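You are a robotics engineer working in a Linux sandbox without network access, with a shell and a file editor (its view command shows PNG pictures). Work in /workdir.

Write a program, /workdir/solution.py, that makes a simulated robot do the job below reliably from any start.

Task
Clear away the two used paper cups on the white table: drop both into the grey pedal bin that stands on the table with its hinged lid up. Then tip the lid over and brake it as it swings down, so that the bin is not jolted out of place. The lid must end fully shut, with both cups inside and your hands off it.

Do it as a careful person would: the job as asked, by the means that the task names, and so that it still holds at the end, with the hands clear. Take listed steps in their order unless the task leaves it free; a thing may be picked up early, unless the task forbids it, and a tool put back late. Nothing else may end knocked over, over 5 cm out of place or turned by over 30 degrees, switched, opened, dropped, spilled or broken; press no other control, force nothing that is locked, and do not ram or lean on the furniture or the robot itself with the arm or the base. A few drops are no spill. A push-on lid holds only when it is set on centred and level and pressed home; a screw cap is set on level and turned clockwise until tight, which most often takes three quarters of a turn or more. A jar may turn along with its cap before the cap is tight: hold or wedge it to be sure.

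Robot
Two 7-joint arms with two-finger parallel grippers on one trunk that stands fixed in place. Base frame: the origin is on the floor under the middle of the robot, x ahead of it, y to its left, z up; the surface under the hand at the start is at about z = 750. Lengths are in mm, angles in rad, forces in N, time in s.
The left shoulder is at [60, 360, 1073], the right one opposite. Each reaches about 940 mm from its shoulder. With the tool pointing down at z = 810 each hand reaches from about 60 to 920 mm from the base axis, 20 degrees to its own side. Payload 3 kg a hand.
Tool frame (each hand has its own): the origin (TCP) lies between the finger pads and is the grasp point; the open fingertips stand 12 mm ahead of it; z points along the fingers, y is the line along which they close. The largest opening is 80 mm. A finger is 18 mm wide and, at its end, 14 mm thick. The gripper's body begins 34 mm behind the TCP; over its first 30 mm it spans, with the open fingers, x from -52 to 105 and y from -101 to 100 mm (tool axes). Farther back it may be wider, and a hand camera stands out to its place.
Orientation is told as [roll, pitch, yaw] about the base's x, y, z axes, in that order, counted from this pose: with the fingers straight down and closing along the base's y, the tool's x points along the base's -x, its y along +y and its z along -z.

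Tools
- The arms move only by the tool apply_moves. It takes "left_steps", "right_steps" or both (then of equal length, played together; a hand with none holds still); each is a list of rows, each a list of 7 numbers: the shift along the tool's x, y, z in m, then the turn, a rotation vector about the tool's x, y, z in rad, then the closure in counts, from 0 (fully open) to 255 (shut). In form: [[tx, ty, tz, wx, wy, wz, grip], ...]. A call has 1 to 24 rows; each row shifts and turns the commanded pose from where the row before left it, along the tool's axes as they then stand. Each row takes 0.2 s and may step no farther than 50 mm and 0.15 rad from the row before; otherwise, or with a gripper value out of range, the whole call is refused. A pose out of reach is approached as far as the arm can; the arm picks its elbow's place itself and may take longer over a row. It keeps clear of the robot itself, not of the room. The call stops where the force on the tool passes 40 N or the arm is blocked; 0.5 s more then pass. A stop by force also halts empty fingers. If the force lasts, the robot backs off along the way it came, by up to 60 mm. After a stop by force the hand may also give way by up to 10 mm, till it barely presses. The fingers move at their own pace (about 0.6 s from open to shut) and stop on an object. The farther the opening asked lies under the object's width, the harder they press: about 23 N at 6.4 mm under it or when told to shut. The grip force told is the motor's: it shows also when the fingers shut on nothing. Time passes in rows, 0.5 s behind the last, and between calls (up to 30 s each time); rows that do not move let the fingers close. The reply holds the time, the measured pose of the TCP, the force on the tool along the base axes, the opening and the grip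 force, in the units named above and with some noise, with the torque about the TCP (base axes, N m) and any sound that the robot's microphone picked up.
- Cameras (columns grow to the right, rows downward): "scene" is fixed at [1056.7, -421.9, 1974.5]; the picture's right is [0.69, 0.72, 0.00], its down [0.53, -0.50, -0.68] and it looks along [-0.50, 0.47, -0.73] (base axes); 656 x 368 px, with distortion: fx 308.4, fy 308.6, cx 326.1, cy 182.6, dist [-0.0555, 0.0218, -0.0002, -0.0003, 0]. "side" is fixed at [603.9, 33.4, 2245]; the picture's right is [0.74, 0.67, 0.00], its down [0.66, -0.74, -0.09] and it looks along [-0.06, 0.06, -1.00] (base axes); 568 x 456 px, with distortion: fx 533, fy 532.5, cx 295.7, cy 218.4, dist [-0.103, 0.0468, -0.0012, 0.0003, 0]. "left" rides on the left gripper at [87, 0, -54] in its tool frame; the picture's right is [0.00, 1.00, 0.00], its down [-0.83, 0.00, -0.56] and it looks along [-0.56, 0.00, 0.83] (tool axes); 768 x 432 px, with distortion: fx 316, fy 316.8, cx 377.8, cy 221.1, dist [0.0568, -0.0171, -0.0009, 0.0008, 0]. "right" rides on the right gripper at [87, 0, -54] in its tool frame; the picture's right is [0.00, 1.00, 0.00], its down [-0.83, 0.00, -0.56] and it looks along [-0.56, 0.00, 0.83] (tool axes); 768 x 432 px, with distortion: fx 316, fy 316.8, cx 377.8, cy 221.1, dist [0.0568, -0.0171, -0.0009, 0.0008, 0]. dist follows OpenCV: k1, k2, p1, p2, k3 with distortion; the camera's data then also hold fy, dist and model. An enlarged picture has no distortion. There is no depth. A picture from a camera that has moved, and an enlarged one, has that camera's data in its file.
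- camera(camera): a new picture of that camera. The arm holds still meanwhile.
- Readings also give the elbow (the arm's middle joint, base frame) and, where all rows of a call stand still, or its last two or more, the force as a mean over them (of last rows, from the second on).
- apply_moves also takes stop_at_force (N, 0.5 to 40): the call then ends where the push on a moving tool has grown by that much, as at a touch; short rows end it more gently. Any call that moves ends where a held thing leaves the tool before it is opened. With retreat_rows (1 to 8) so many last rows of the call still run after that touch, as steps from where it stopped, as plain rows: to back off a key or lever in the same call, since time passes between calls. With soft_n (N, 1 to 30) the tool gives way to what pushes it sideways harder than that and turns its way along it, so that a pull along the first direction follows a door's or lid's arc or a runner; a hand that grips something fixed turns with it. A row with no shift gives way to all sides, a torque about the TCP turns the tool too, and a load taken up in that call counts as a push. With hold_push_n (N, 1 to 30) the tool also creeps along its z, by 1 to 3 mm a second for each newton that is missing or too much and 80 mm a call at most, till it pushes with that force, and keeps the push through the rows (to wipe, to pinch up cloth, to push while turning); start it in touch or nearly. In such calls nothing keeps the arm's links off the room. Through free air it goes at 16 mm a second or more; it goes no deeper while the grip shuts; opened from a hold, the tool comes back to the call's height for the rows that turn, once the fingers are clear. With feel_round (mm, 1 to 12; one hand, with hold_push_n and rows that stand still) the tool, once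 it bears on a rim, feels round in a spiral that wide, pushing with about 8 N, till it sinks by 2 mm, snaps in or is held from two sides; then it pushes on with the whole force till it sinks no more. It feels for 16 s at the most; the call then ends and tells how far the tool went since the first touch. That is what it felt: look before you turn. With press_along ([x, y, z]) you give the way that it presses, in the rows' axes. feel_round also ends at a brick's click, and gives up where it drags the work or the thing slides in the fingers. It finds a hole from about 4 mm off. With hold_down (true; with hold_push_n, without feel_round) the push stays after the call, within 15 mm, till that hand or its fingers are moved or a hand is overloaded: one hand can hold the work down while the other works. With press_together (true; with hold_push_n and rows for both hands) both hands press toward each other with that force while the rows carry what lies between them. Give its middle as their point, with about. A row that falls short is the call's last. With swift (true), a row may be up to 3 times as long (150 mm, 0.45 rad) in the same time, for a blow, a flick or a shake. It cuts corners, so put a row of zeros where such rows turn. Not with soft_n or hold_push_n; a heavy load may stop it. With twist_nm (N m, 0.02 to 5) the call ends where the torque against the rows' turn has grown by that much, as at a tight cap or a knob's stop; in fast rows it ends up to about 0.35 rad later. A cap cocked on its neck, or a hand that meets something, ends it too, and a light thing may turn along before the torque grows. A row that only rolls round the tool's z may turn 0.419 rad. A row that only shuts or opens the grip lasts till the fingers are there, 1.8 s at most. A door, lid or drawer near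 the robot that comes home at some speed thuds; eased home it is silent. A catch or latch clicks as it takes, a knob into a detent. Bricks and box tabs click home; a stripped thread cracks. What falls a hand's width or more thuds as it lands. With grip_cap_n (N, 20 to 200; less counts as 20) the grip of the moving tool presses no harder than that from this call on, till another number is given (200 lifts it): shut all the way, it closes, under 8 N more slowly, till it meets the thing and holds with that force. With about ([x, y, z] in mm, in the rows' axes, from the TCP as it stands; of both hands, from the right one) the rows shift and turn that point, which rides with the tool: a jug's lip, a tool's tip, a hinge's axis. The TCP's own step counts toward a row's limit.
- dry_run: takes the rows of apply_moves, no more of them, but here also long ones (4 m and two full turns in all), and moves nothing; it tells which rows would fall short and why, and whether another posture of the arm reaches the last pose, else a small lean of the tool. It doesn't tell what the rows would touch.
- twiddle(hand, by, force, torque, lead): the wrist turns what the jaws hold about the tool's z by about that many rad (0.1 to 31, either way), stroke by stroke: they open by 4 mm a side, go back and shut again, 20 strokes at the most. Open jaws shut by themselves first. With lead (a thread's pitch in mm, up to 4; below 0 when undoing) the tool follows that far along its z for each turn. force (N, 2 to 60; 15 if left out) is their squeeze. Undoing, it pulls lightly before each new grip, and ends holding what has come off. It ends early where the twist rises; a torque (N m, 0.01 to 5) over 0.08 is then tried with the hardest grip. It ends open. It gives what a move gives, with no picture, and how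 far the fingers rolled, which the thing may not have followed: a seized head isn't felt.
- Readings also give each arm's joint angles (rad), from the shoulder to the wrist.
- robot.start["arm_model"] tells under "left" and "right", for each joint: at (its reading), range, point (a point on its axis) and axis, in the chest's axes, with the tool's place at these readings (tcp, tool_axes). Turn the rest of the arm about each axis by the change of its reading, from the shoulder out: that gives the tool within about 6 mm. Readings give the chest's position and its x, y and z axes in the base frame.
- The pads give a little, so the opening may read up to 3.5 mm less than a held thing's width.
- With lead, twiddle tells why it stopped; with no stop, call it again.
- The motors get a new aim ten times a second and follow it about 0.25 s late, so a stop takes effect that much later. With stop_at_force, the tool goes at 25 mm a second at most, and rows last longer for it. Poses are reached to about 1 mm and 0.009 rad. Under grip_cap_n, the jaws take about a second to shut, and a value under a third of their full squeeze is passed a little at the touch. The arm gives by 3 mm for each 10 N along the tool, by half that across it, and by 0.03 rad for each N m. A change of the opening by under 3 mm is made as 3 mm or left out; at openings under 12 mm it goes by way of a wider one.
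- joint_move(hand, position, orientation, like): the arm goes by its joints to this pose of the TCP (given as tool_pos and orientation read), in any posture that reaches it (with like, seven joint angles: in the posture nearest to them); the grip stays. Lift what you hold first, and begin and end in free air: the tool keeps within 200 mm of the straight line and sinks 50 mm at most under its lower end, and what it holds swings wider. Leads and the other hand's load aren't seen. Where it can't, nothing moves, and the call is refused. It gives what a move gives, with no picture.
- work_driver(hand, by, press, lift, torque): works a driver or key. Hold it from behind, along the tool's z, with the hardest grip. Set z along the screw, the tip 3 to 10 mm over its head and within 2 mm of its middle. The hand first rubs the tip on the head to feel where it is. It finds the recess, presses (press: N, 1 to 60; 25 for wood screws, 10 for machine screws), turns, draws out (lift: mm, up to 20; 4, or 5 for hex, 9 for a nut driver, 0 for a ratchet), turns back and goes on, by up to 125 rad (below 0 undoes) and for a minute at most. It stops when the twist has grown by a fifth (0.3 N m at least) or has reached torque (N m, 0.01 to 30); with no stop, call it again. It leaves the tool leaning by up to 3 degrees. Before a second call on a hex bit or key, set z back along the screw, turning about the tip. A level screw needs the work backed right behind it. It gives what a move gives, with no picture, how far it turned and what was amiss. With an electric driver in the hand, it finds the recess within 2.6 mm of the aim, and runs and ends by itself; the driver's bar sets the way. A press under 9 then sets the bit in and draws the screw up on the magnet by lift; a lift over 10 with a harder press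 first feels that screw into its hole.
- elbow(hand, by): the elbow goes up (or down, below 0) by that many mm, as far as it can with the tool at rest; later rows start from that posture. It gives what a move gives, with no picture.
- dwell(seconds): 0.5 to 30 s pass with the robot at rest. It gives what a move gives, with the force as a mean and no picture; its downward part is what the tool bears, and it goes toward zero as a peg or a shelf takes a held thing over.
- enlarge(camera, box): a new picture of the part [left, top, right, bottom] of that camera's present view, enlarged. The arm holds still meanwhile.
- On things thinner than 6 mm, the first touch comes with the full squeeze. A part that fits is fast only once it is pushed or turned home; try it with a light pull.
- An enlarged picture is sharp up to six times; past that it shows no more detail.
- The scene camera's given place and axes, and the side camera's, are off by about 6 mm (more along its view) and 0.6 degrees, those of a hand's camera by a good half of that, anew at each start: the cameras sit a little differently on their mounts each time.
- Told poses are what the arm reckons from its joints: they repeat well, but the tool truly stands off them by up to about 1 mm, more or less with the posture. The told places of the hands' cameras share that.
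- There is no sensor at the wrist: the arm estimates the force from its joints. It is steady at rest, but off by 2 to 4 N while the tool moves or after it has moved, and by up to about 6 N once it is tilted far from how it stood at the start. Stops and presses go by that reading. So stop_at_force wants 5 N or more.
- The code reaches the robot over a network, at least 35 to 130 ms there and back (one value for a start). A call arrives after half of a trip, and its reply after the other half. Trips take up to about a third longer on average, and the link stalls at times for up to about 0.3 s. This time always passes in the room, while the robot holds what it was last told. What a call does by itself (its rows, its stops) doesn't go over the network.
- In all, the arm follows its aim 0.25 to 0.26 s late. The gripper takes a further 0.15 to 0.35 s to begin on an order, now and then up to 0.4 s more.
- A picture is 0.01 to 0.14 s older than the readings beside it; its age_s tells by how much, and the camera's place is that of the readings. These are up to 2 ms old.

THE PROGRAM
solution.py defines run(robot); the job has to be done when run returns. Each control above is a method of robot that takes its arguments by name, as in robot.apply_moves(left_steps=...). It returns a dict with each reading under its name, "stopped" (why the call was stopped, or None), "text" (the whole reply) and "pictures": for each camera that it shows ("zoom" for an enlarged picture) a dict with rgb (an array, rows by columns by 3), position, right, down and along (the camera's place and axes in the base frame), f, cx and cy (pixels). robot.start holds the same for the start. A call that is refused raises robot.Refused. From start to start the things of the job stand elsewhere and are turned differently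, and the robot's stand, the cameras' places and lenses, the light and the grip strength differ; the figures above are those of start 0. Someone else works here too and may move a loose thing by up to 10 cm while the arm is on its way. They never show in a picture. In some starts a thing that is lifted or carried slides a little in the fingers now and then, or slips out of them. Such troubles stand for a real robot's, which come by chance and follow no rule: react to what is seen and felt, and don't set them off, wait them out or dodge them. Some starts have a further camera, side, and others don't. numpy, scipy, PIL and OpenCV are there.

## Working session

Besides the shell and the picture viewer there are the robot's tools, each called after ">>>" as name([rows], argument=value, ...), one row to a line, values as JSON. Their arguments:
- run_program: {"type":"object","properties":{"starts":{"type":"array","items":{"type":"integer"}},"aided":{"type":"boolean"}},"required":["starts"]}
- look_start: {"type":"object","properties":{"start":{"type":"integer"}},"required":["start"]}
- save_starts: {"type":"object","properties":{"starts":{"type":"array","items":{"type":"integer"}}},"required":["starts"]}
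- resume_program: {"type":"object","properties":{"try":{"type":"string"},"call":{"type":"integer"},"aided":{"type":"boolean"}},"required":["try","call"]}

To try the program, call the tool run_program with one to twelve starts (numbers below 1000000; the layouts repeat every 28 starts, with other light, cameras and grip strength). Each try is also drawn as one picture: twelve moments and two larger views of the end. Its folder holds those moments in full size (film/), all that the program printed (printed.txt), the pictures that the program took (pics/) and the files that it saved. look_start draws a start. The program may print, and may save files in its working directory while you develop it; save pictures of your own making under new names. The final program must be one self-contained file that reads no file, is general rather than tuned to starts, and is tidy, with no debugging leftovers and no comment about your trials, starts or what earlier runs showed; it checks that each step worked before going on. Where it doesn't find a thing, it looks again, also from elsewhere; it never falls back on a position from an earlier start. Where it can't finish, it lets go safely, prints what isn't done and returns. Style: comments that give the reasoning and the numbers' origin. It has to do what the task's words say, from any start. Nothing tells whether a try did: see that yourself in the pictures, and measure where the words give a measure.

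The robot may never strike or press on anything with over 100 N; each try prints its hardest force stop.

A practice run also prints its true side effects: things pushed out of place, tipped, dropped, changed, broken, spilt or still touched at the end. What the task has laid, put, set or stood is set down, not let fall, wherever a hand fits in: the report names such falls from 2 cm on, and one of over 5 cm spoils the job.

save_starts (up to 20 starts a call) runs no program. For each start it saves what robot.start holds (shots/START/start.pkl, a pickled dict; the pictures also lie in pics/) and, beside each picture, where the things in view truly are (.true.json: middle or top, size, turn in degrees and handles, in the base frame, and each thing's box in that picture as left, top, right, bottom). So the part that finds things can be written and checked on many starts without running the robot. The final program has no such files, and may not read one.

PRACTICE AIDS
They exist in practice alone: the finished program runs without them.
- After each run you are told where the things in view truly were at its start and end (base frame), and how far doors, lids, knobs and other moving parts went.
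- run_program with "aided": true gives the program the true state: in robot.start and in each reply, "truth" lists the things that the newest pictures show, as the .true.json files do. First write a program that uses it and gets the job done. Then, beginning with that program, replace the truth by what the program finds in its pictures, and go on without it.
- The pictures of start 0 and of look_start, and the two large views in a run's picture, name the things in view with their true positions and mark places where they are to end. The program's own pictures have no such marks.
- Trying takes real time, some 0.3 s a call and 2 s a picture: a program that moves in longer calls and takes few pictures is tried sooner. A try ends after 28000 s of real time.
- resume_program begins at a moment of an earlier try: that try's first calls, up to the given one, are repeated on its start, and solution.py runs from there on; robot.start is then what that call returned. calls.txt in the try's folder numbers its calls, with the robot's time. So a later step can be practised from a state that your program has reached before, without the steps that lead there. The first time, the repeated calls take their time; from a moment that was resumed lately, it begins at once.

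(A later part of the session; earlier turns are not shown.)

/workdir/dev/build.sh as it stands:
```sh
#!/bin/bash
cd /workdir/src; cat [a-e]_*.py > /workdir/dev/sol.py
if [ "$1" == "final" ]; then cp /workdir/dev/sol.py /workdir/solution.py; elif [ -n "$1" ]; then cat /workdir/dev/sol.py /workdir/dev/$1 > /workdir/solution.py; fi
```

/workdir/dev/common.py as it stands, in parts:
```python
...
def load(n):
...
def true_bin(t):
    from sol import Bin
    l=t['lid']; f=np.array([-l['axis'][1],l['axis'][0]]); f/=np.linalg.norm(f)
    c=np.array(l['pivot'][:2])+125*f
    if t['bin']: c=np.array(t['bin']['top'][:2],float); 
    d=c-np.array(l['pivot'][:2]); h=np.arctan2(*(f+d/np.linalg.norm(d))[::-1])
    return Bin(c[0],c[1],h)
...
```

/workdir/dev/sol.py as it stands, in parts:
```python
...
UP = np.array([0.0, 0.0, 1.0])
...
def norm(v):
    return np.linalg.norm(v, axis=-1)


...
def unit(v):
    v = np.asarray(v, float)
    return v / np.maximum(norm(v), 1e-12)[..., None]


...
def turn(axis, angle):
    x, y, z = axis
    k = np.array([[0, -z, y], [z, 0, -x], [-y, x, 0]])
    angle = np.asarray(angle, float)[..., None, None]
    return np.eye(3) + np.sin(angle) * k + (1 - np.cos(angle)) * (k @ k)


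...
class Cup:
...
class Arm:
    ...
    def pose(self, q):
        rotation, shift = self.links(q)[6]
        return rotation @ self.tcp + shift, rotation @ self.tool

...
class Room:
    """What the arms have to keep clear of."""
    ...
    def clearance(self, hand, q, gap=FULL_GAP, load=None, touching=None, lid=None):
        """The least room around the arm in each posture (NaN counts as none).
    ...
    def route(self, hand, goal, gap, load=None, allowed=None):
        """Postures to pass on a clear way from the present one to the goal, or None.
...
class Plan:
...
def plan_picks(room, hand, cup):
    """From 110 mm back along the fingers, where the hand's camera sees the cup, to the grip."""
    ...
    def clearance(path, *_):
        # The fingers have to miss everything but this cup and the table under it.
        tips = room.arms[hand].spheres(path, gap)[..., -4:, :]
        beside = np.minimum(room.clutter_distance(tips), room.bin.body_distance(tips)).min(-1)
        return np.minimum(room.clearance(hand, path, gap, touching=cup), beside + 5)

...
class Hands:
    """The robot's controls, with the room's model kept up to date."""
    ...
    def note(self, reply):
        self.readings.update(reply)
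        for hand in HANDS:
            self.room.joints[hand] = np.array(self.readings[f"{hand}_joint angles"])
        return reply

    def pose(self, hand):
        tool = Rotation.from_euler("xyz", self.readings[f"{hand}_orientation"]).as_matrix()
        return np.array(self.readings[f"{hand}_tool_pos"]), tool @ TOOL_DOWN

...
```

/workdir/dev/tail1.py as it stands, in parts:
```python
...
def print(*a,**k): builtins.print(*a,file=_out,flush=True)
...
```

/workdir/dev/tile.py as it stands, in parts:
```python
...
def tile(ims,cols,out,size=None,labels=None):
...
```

View /workdir/dev/t.png

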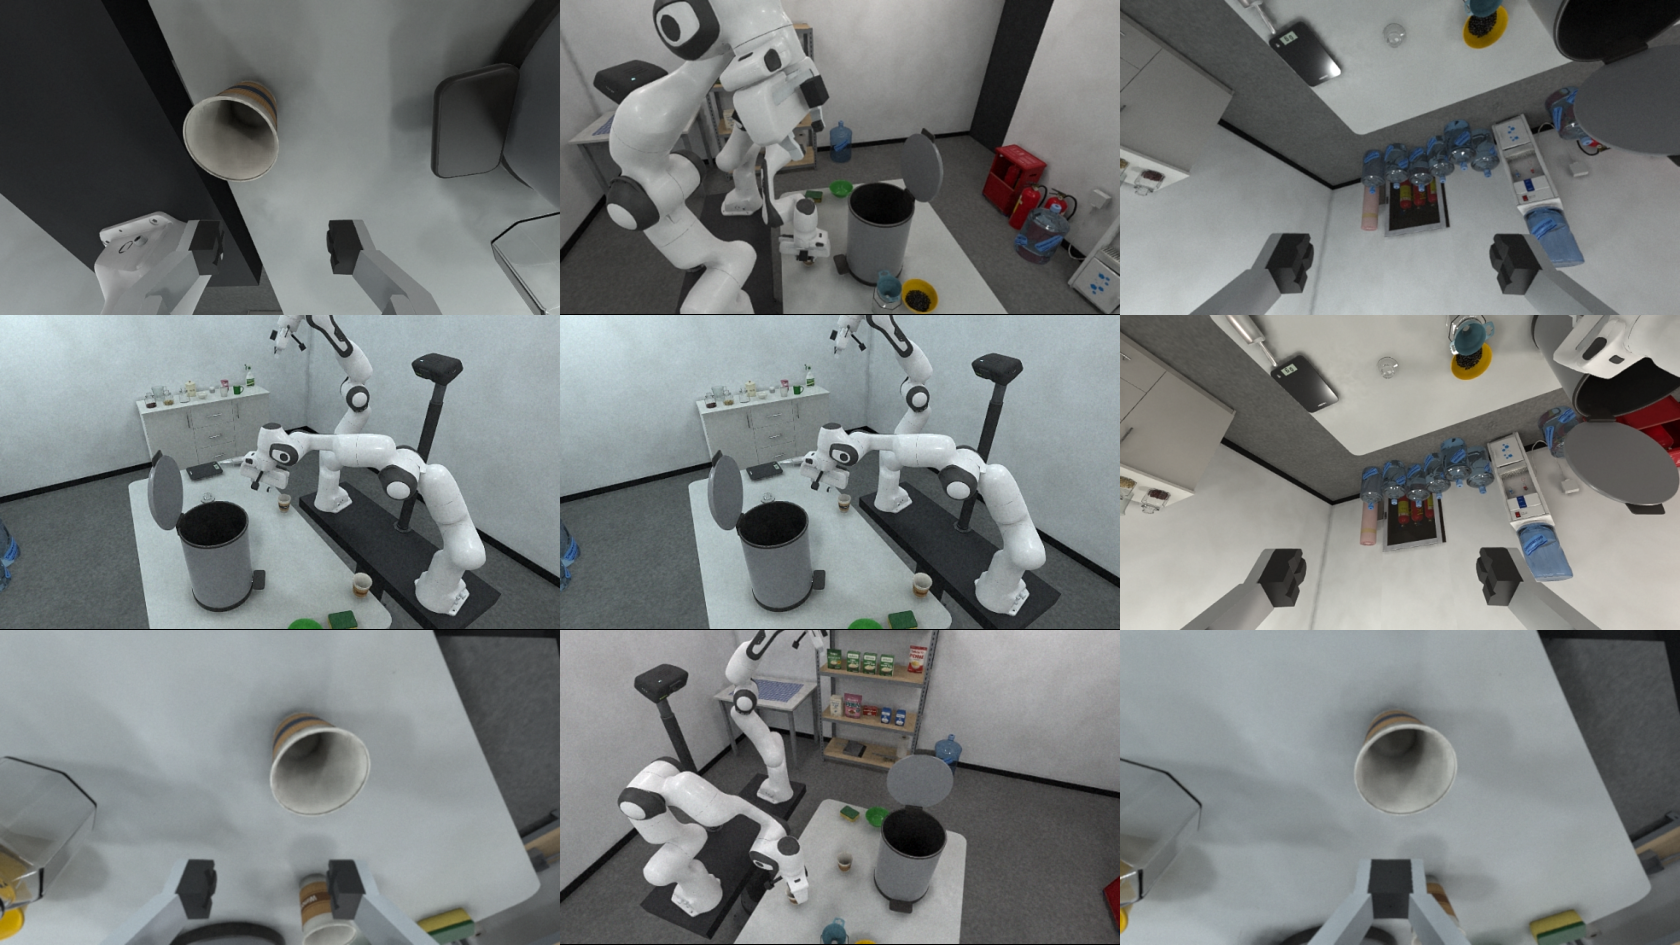

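```bash
cd /workdir/dev; grep -E "^(swing|   )" ../runs/007_start10/out.txt | cut -c1-60; python3 -c "
import pickle; from tile import *
ims=[]
for n in (16,10):
    L=dict(pickle.load(open(f'../runs/007_start{n}/log.pkl','rb')))
    ims+=[np.clip(list(L[i]['pictures'].values())[0]['rgb'][150:,200:560,::-1]*1.4,0,255).astype('uint8') for i in ('swing8','swing14','swing24','swing28')]
tile(ims,4,'t.png',480)"; cat > t5.py <<'E'
from sol import *; from common import *
np.set_printoptions(precision=2,suppress=True,linewidth=170)
s,t=load(7); room=Room(s); room.bin=true_bin(t); room.cups=[Cup(*c['centre'][:2]) for c in t['cups']]; room.joints=dict(PARK)
P=plan_picks(room,'left',room.cups[0]); way=room.route('left',P[0].posture,50.); arm=room.arms['left']; last=PARK['left']
for goal in way:
    length = norm(np.diff(arm.pose(np.linspace(last, goal, 10))[0], axis=0)).sum()
    legs = 1 + int(max(norm(goal - last) / 1.2, length / 300))
    for q in np.linspace(last, goal, legs + 1)[1:]: print(q,arm.pose(q)[0],arm.pose(q)[1][:,2],room.clearance('left',q))
    last=goal
E
python3 t5.py; tail -8 ../runs/007_start7/calls.txt
```

```text
    33.1 None {'heard': 'thud'}
    70.3 None {'heard': 'thud'}
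swing8 89.2 24.9 [-0.3, 1.7, 0.7] [('pap', 261, -630, 804, 8
swing14 92.3 24.9 [0.5, 1.2, 2.2] [('pap', 261, -630, 804, 8
swing24 96.9 24.9 [0.4, 1.3, 1.3] [('pap', 261, -630, 804, 8
    100.8 None {'heard': 'thud'}
swing28 100.8 24.9 [-0.2, 2.3, 3.0] [('pap', 261, -630, 804,
[-0.18 -0.23  0.05  1.24 -0.03  1.8  -0.37] [ 496.85  423.24 1505.5 ] [ 0.32  0.09 -0.94] 68.44006532957056
[ 0.13  0.04  0.1   1.24 -0.07  1.59 -0.73] [ 627.72  244.42 1400.18] [ 0.28  0.   -0.96] 69.76258865839648
[ 0.45  0.31  0.14  1.23 -0.1   1.39 -1.1 ] [ 646.86    4.51 1260.77] [ 0.21 -0.07 -0.97] 67.35560957466879
[ 0.76  0.58  0.19  1.23 -0.13  1.18 -1.46] [ 533.37 -226.88 1097.43] [ 0.12 -0.12 -0.99] 61.28544195556481
[ 1.08  0.85  0.24  1.22 -0.17  0.98 -1.83] [ 308.   -378.17  922.19] [-0.   -0.12 -0.99] 51.72350188997834
5 10.2 s apply_moves
6 11.7 s joint_move
7 13.8 s joint_move
8 16.0 s joint_move
9 17.4 s joint_move
10 17.5 s camera
11 17.6 s camera
12 17.8 s camera
```

View /workdir/dev/t.png

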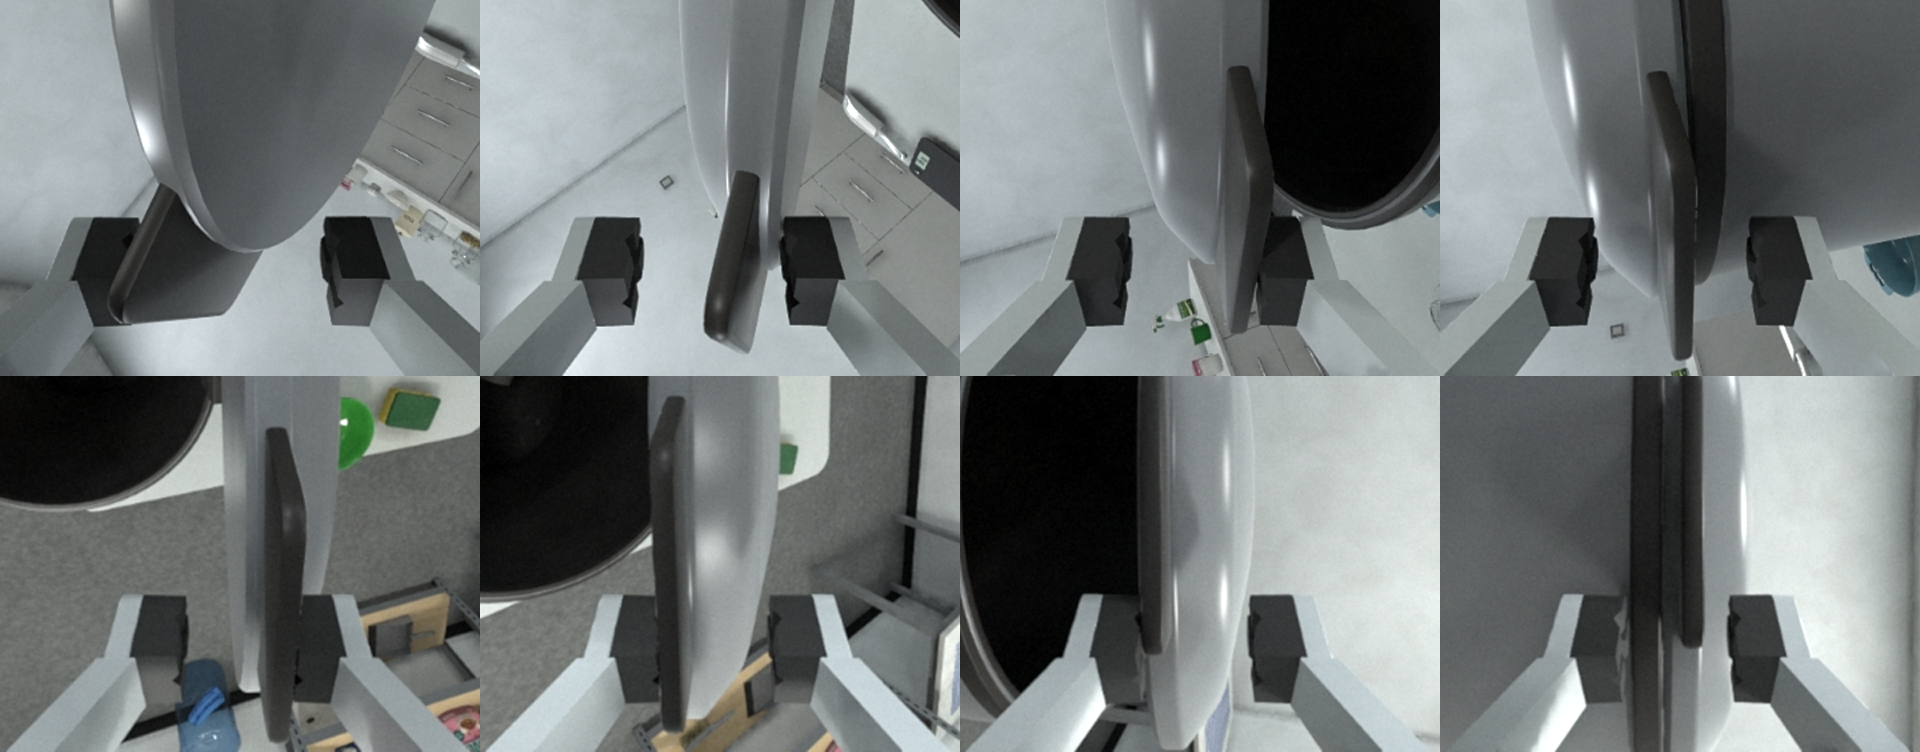

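```bash
cd /workdir/dev; tail -16 ../runs/007_start16/calls.txt; cat > tail2.py <<'E'
def run(robot):
    H=Hands.__new__(Hands); H.robot=robot; H.readings=dict(robot.start)
    class R: joints={}
    H.room=R; h='right'
    r=robot.camera(camera='scene'); T=r['truth']
    l=[t for t in T if 'lid' in t['name']][0]; f=unit([-l['axis'][1],l['axis'][0],0]); piv=np.array(l['pivot']); ax=np.cross(UP,f)
    if 'right_tool_pos' not in H.readings: H.note(robot.dwell(seconds=0.5))
    def swing(deg,speed):
        p,T=H.pose(h); a=np.radians(np.linspace(0,deg,5)[1:]); Rr=turn(ax,a)
        rows=H.rows(h,piv+Rr@(p-piv),Rr@T,[37.]*4,speed)
        out=[]
        for i in range(0,len(rows),24):
            r=H.note(robot.apply_moves(right_steps=rows[i:i+24])); out.append((r.get('heard'),[t['now'] for t in r['truth'] if 'lid' in t['name']]))
        print(deg,speed,round(abs(deg)/len(rows)/0.2,1),'deg/s',out)
    for i in range(8): swing(2,10)
    for sp in (6,10,14,18,24,35):
        swing(-8,30); swing(8,sp)
E
./build.sh tail2.py
```

```text
58 86.4 s apply_moves
59 88.6 s apply_moves
60 88.6 s camera
61 91.6 s apply_moves
62 91.7 s camera
63 96.3 s apply_moves
64 96.3 s camera
65 100.1 s apply_moves
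66 100.2 s camera
67 101.9 s apply_moves
68 102.0 s camera
69 103.2 s joint_move
70 105.0 s joint_move
71 106.8 s joint_move
72 108.6 s joint_move
73 108.6 s camera
```

>>> resume_program(try="007_start16", call=63, aided=true)

```text
start 16: the program ran to its end; ended at 150 s after 22 calls; force stops 0; side effects: none; picture: runs/008_start16/film.png
truly, at the start (base frame, mm): paper cup middle [986.0, 339.0, 793.0], turned 46.0 degrees; bin top [698.0, -56.0, 774.0], turned -97.0 degrees; paper cup middle [809.0, -292.0, 793.0], turned 91.0 degrees; pedal bin lid middle [845.0, -74.0, 1224.0], turned to 94.0 degrees (shut 0.0, open 94.0)
truly, at the end (base frame, mm): paper cup middle [725.0, -90.0, 805.0], turned 53.0 degrees; bin top [698.0, -56.0, 774.0], turned -97.0 degrees; paper cup middle [681.0, -2.0, 805.0], turned -159.0 degrees; pedal bin lid middle [697.0, -56.0, 1113.0], turned to -0.0 degrees (shut 0.0, open 94.0); pedal bin middle [698.0, -56.0, 922.0], turned -97.0 degrees; pedal middle [549.0, -38.0, 789.0], turned to -0.0 degrees (shut 0.0, open 6.0); funnel middle [721.0, 164.0, 857.0], turned 85.0 degrees; bowl middle [598.0, 185.0, 779.0], turned 90.0 degrees; glass jar middle [723.0, 174.0, 806.0], turned 85.0 degrees
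truly, parts that move: pedal bin lid turns from 0 (shut) to 94 (open) degrees: 94 at the start, -0 to 94 on the way, -0 at the end; pedal turns from 0 (shut) to 6 (open) degrees: -0 at the start, -0 to -0 on the way, -0 at the end
2 10 1.2 deg/s [(None, [10.0])]
2 10 1.2 deg/s [(None, [7.9])]
2 10 1.2 deg/s [(None, [5.9])]
2 10 1.2 deg/s [(None, [3.9])]
2 10 1.2 deg/s [(None, [1.8])]
2 10 1.2 deg/s [(None, [-0.0])]
2 10 1.2 deg/s [(None, [-0.0])]
2 10 1.2 deg/s [(None, [-0.0])]
-8 30 5.0 deg/s [(None, [3.5])]
8 6 1.2 deg/s [(None, [-0.0]), (None, [-0.0])]
-8 30 5.0 deg/s [(None, [3.2])]
8 10 2.0 deg/s [(None, [-0.0])]
-8 30 5.0 deg/s [(None, [3.4])]
8 14 2.5 deg/s [(None, [-0.0])]
-8 30 5.0 deg/s [(None, [3.4])]
8 18 3.3 deg/s [(None, [-0.0])]
-8 30 5.0 deg/s [(None, [3.2])]
8 24 5.0 deg/s [(None, [-0.0])]
-8 30 5.0 deg/s [(None, [3.2])]
8 35 5.0 deg/s [(None, [-0.0])]
```

```bash
cd /workdir; ls -la . src dev; cat src/a_base.py
```

```text
.:
total 72
drwxr-xr-x  8 agent agent  4096 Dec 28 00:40 .
drwxr-xr-x 22 root  root   4096 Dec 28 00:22 ..
drwxr-xr-x  2 agent agent  4096 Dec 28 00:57 dev
drwxr-xr-x  2 agent agent  4096 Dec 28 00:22 pics
drwxr-xr-x 13 agent agent  4096 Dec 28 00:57 runs
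drwxr-xr-x 42 agent agent  4096 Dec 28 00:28 shots
-rw-r--r--  1 agent agent 38385 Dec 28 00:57 solution.py
drwxr-xr-x  2 agent agent  4096 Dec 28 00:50 src
drwxr-xr-x  3 agent agent  4096 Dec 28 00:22 start0

dev:
total 20020
drwxr-xr-x 2 agent agent    4096 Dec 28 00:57 .
drwxr-xr-x 8 agent agent    4096 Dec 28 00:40 ..
-rwxr-xr-x 1 agent agent     230 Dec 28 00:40 build.sh
-rw-r--r-- 1 agent agent     968 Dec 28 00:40 common.py
-rw-r--r-- 1 agent agent    3024 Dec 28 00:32 kin.py
-rw-r--r-- 1 agent agent 4291774 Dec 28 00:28 m_right0.png
-rw-r--r-- 1 agent agent 4364151 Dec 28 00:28 m_right14.png
-rw-r--r-- 1 agent agent 4898760 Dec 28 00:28 m_scene0.png
-rw-r--r-- 1 agent agent 4972427 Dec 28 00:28 m_scene14.png
-rw-r--r-- 1 agent agent    1336 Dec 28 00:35 meas.py
-rw-r--r-- 1 agent agent     329 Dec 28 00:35 proj.py
-rw-r--r-- 1 agent agent   37458 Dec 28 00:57 sol.py
-rw-r--r-- 1 agent agent 1866940 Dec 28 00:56 t.png
-rw-r--r-- 1 agent agent    1716 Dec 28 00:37 t1.py
-rw-r--r-- 1 agent agent    1148 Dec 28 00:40 t2.py
-rw-r--r-- 1 agent agent     695 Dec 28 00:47 t3.py
-rw-r--r-- 1 agent agent    1593 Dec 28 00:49 t4.py
-rw-r--r-- 1 agent agent     647 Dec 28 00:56 t5.py
-rw-r--r-- 1 agent agent    2817 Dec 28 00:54 tail1.py
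-rw-r--r-- 1 agent agent     927 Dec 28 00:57 tail2.py
-rw-r--r-- 1 agent agent     814 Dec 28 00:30 tile.py

src:
total 52
drwxr-xr-x 2 agent agent  4096 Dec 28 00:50 .
drwxr-xr-x 8 agent agent  4096 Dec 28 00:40 ..
-rw-r--r-- 1 agent agent 14391 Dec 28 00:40 a_base.py
-rw-r--r-- 1 agent agent 18880 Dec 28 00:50 b_plan.py
-rw-r--r-- 1 agent agent  4187 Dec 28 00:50 d_move.py
"""Put two paper cups into a pedal bin, then tip its lid over and ease it shut.

The cameras' pictures are matched against models of the bin and of a cup. Reach is tight and
the raised lid stands in the arms' way, so every motion is first tried on a model of the arms
and the room. A cup is pinched by its wall, lowered into the bin's mouth and let go. The lid's
tab is then taken loosely between the fingers: one finger tips the lid past its balance, the
other bears it as it swings down. Nothing is clamped, so the bin is neither pulled nor pushed.

Lengths are in mm and angles in rad; places are in the base frame unless said otherwise.
"""
import itertools
from dataclasses import dataclass, replace

import cv2
import numpy as np
from scipy import ndimage
from scipy.sparse.csgraph import dijkstra
from scipy.spatial.transform import Rotation

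HANDS = ("left", "right")
UP = np.array([0.0, 0.0, 1.0])
TOOL_DOWN = np.diag([-1.0, 1.0, -1.0])  # the tool's axes at orientation [0, 0, 0]
FULL_GAP = 80.0
FINGERTIP = 12.0  # how far the tips stand ahead of the TCP
CAMERA_AT = np.array([87.0, 0.0, -54.0])  # a hand's camera in its tool frame
CAMERA_PITCH = np.arctan2(0.56, 0.83)  # it looks this far toward the tool's -x

# The things' sizes, measured in enlarged pictures.
TABLE_Z = 750.0
CUP_HEIGHT, CUP_RIM_RADIUS, CUP_FOOT_RADIUS = 85.0, 36.0, 26.0
CUP_TAPER = np.arctan2(CUP_RIM_RADIUS - CUP_FOOT_RADIUS, CUP_HEIGHT)
BIN_RADIUS, BIN_MOUTH_RADIUS, BIN_TOP = 124.0, 113.0, TABLE_Z + 345.0
HINGE_BACK, HINGE_Z = 125.0, BIN_TOP + 4.0  # the hinge, behind the bin's axis
LID_OPEN = np.radians(94.0)
# The lid's own frame: out from the hinge, along the hinge, and up through its top.
LID_RADIUS, LID_UNDERSIDE, LID_EDGE_TOP, LID_DOME = 124.0, -4.0, 8.0, 22.0
TAB_END, TAB_HALF_WIDTH, TAB_UNDERSIDE, TAB_TOP = 272.0, 35.0, -1.5, 3.5


class Trouble(Exception):
    """A step did not work; the caller may look again and try anew."""


# ---------------------------------------------------------------------------- geometry
# All of these work on stacks of vectors and matrices as well.

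def norm(v):
    return np.linalg.norm(v, axis=-1)


def dot(a, b):
    return (a * b).sum(-1)


def unit(v):
    v = np.asarray(v, float)
    return v / np.maximum(norm(v), 1e-12)[..., None]


def times(number, vector):
    return np.asarray(number, float)[..., None] * vector


def level(angle):
    """The level unit vector with this heading."""
    angle = np.asarray(angle, float)
    return np.stack([np.cos(angle), np.sin(angle), 0 * angle], -1)


def around(count):
    return np.arange(count) * 2 * np.pi / count


def grid(*values):
    """All combinations of the values, one flat array for each."""
    return [g.ravel() for g in np.meshgrid(*values, indexing="ij")]


def turn(axis, angle):
    x, y, z = axis
    k = np.array([[0, -z, y], [z, 0, -x], [-y, x, 0]])
    angle = np.asarray(angle, float)[..., None, None]
    return np.eye(3) + np.sin(angle) * k + (1 - np.cos(angle)) * (k @ k)


def turned(rotation, v):
    return (rotation @ np.asarray(v, float)[..., None])[..., 0]


def inverse(rotation):
    return np.swapaxes(rotation, -1, -2)


def tool_axes(pointing, closing):
    """The tool's axes (as columns) for fingers that point and close along these lines."""
    z = unit(pointing)
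    x = unit(np.cross(closing, z))
    return np.stack([x, np.cross(z, x), z], -1)


def angle_about(axis, a, b):
    return np.arctan2(dot(np.cross(a, b), axis), dot(a, b) - dot(a, axis) * dot(b, axis))


def two_turns(outer, inner, p, q, branch):
    """Angles about two crossing axes that take p to q (Paden and Kahan); NaN if none do."""
    c = outer @ inner
    a = (dot(q, outer) - c * dot(p, inner)) / (1 - c * c)
    b = (dot(p, inner) - c * dot(q, outer)) / (1 - c * c)
    rest = (dot(p, p) - a * a - b * b - 2 * a * b * c) / (1 - c * c)
    rest = branch * np.sqrt(np.where(rest >= 0, rest, np.nan))
    between = times(a, outer) + times(b, inner) + times(rest, np.cross(outer, inner))
    return angle_about(outer, between, q), angle_about(inner, p, between)


# ---------------------------------------------------------------------------- the things

@dataclass(frozen=True)
class Bin:
    x: float
    y: float
    heading: float  # from its axis toward the pedal
    lid: float = LID_OPEN

    @property
    def foot(self):
        return np.array([self.x, self.y, TABLE_Z])

    @property
    def front(self):
        return level(self.heading)

    @property
    def hinge(self):
        return np.array([self.x, self.y, HINGE_Z]) - HINGE_BACK * self.front

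    def lid_axes(self, angle):
        out = times(np.cos(angle), self.front) + times(np.sin(angle), UP)
        along = np.broadcast_to(np.cross(UP, self.front), out.shape)
        return np.stack([out, along, np.cross(out, along)], -1)

    def on_lid(self, points):
        return self.hinge + np.asarray(points) @ self.lid_axes(self.lid).T

    def body_distance(self, points):
        out = norm(points[..., :2] - self.foot[:2]) - BIN_RADIUS
        over = points[..., 2] - BIN_TOP
        return np.hypot(np.maximum(out, 0), np.maximum(over, 0)) + np.minimum(
            np.maximum(out, over), 0)

    def lid_distance(self, points, angle):
        """Points are (..., n, 3); the lid's angle is one number or (...)."""
        out, along, up = np.moveaxis((points - self.hinge) @ self.lid_axes(angle), -1, 0)
        radius = np.hypot(out - HINGE_BACK, along)
        top = LID_EDGE_TOP + LID_DOME * np.sqrt(np.maximum(1 - (radius / LID_RADIUS) ** 2, 0))
        disc = np.hypot(np.maximum(radius - LID_RADIUS, 0), up - np.clip(up, LID_UNDERSIDE, top))
        tab = np.sqrt((out - np.clip(out, HINGE_BACK, TAB_END)) ** 2
                      + np.maximum(np.abs(along) - TAB_HALF_WIDTH, 0) ** 2
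                      + (up - np.clip(up, TAB_UNDERSIDE, TAB_TOP)) ** 2)
        return np.minimum(disc, tab)


@dataclass(frozen=True)
class Cup:
    x: float
    y: float
    stance: str = "upright"  # or "lying" or "upturned", as after a fall
    heading: float = 0.0  # of a lying cup's mouth
    score: float = 0.0  # how well it matched the pictures

    @property
    def middle(self):
        lying = self.stance == "lying"
        height = (CUP_RIM_RADIUS + CUP_FOOT_RADIUS) / 2 if lying else CUP_HEIGHT / 2
        return np.array([self.x, self.y, TABLE_Z + height])

    @property
    def axis(self):
        """From its foot to its mouth."""
        if self.stance == "lying":
            return np.cos(CUP_TAPER) * level(self.heading) + np.sin(CUP_TAPER) * UP
        return UP if self.stance == "upright" else -UP

    def away(self, other):
        return float(np.hypot(self.x - other.x, self.y - other.y))


# ---------------------------------------------------------------------------- an arm

class Arm:
    """One arm's kinematics, from robot.start["arm_model"], and spheres that cover it."""

    # x, y, z, radius in the tool frame: the gripper's body with its front edges, the block on
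    # its back, the camera with its bracket, and the flange with its handle.
    HAND = np.array(
        [[0, y, -68, 36] for y in (-68, -34, 0, 34, 68)]
        + [[x, y, -46, 13] for x in (-13, 13) for y in (-89, -60, -30, 0, 30, 60, 89)]
        + [[-36, y, z, 17] for y in (-9, 9) for z in (-49, -68)]
        + [[90, 0, -62, 31], [58, 0, -92, 24], [0, 0, -135, 52],
           [0, -62, -125, 34], [0, 62, -125, 34]], float)
    STRETCHED = 0.47  # the elbow's angle with the wrist farthest from the shoulder

    def __init__(self, start, hand):
        model = start["arm_model"][hand]
        chest, origin = np.array(start["chest axes"]).T, np.array(start["chest position"])
        self.hand = hand
        self.at = np.array(model["at"])
        self.low, self.high = np.array(model["range"]).T
        self.points = np.array(model["point"]) @ chest.T + origin
        self.axes = unit(np.array(model["axis"]) @ chest.T)
        self.tcp = chest @ model["tcp"] + origin
        _, closing, pointing = np.array(model["tool_axes"]) @ chest.T
        self.tool = tool_axes(pointing, closing)
        self.shoulder = self.points[0]
        self.link_spheres = self._cover_links()
        self.link_count = sum(len(s) for s in self.link_spheres.values())
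        self.radii = np.concatenate([s[:, 3] for s in self.link_spheres.values()]
                                    + [self.HAND[:, 3], [10, 10, 14, 14]])

    def _cover_links(self):
        """The links are 110 to 120 mm thick; the forearm runs beside its own axis."""
        shoulder, _, upper, elbow, wrist, _, flange = self.points
        side = unit(np.cross(upper - shoulder, elbow - upper))
        fore = self.axes[4] * np.sign(self.axes[4] @ (wrist - elbow))
        bulge = turn(self.axes[4], self.at[4]) @ side
        z = self.tool[:, 2]
        spheres = {
            1: [(shoulder + s * self.axes[1], 62) for s in (-70, 70)]
            + [(shoulder + t * (upper - shoulder), 62) for t in (0.3, 0.55)],
            2: [(shoulder + 0.8 * (upper - shoulder), 62)]
            + [(elbow + s * side, 62) for s in (-55, 55)],
            3: [(wrist - 280 * fore, 64)],
            4: [(wrist - back * fore + out * bulge, radius) for back, out, radius in
                ((215, 10, 62), (150, 65, 50), (80, 85, 45), (0, 72, 60), (0, 0, 60))],
            5: [(flange - back * z, 56) for back in (85, 140)]}
        return {link: np.array([[*c, r] for c, r in s]) for link, s in spheres.items()}

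    def links(self, q):
        """How each link has turned and shifted from where the model has it."""
        rotation, shift, moved = np.eye(3), np.zeros(3), []
        for j in range(7):
            step = turn(self.axes[j], q[..., j] - self.at[j])
            shift = shift + turned(rotation, self.points[j] - step @ self.points[j])
            rotation = rotation @ step
            moved.append((rotation, shift))
        return moved

    def pose(self, q):
        rotation, shift = self.links(q)[6]
        return rotation @ self.tcp + shift, rotation @ self.tool

    def spheres(self, q, gap):
        """Centres: the links first, then the hand, and last four for the fingers."""
        moved = self.links(q)
        fingers = [[0, s * (gap / 2 + out), z] for out, z in ((7, 3), (13, -18)) for s in (-1, 1)]
        hand = np.vstack([self.HAND[:, :3], fingers]) @ self.tool.T + self.tcp
        parts = [(link, s[:, :3]) for link, s in self.link_spheres.items()] + [(6, hand)]
        return np.concatenate([centres @ inverse(moved[link][0]) + moved[link][1][..., None, :]
                               for link, centres in parts], -2)

    def slack(self, q):
        """How far a posture is from the joints' limits and from the stretched arm."""
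        return np.minimum(np.minimum(q - self.low, self.high - q).min(-1),
                          q[..., 3] - self.STRETCHED)

    def postures(self, positions, tools, samples=40):
        """Postures that reach the poses, and for each the number of its pose.

        The last joint's angle is sampled. The distance from shoulder to wrist then gives the
        elbow's angle, its direction the two wrist joints, and what remains the shoulder's three.
        """
        index, last = grid(np.arange(len(positions)),
                           np.linspace(self.low[6] + 0.15, self.high[6] - 0.15, samples))
        last = last - self.at[6]
        axes, elbow, wrist = self.axes, self.points[3], self.points[4]
        whole = tools[index] @ self.tool.T
        seen = turned(inverse(whole), self.shoulder - positions[index]) + self.tcp
        seen = turned(turn(axes[6], last), seen - self.points[6]) + self.points[6] - wrist
        upper, fore = (v - axes[3] * (v @ axes[3]) for v in (self.shoulder - elbow, wrist - elbow))
        cosine = (upper @ upper + fore @ fore - dot(seen, seen)) / (2 * norm(upper) * norm(fore))
        index, last, whole, seen, cosine = (
            a[np.abs(cosine) < 1] for a in (index, last, whole, seen, cosine))
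        now = angle_about(axes[3], fore, upper)
        bend = now - np.sign(now) * np.arccos(cosine)
        wanted = turned(turn(axes[3], -bend), self.shoulder - elbow) + elbow - wrist
        found = []
        for wrist_branch, shoulder_branch in itertools.product((1, -1), repeat=2):
            twist, nod = two_turns(axes[4], axes[5], seen, wanted, wrist_branch)
            rest = whole @ inverse(turn(axes[3], bend) @ turn(axes[4], twist)
                                   @ turn(axes[5], nod) @ turn(axes[6], last))
            swing, lean = two_turns(axes[0], axes[1], axes[2], rest @ axes[2], shoulder_branch)
            rest = inverse(turn(axes[0], swing) @ turn(axes[1], lean)) @ rest
            roll = angle_about(axes[2], axes[1], rest @ axes[1])
            found.append(np.stack([swing, lean, roll, bend, twist, nod, last], -1) + self.at)
        centre = (self.low + self.high) / 2
        q = (np.concatenate(found) - centre + np.pi) % (2 * np.pi) - np.pi + centre
        usable = self.slack(q) > 0.1
        return q[usable], np.tile(index, 4)[usable]

    def follow(self, q, positions, tools):
        """The postures that rows lead to from q: the arm takes the least joint motion.

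        Poses are (steps, ...) for one posture or for a stack of them. Where the arm could
        not keep up, the posture is NaN.
        """
        path = []
        for position, tool in zip(positions, tools):
            for _ in range(3):
                moved = self.links(q)
                here, facing = moved[6][0] @ self.tcp + moved[6][1], moved[6][0] @ self.tool
                columns = []
                for (rotation, shift), axis, point in zip(moved, self.axes, self.points):
                    axis, lever = rotation @ axis, here - rotation @ point - shift
                    columns.append(np.concatenate([np.cross(axis, lever) / 1000, axis], -1))
                rates = np.stack(columns, -1)
                error = np.concatenate([(position - here) / 1000,
                                        np.cross(facing, tool, axis=-2).sum(-1) / 2], -1)
                weights = np.linalg.solve(rates @ inverse(rates) + 1e-5 * np.eye(6),
                                          error[..., None])
                q = q + np.clip((inverse(rates) @ weights)[..., 0], -0.3, 0.3)
            path.append(np.where(norm(error)[..., None] < 0.002, q, np.nan))
```

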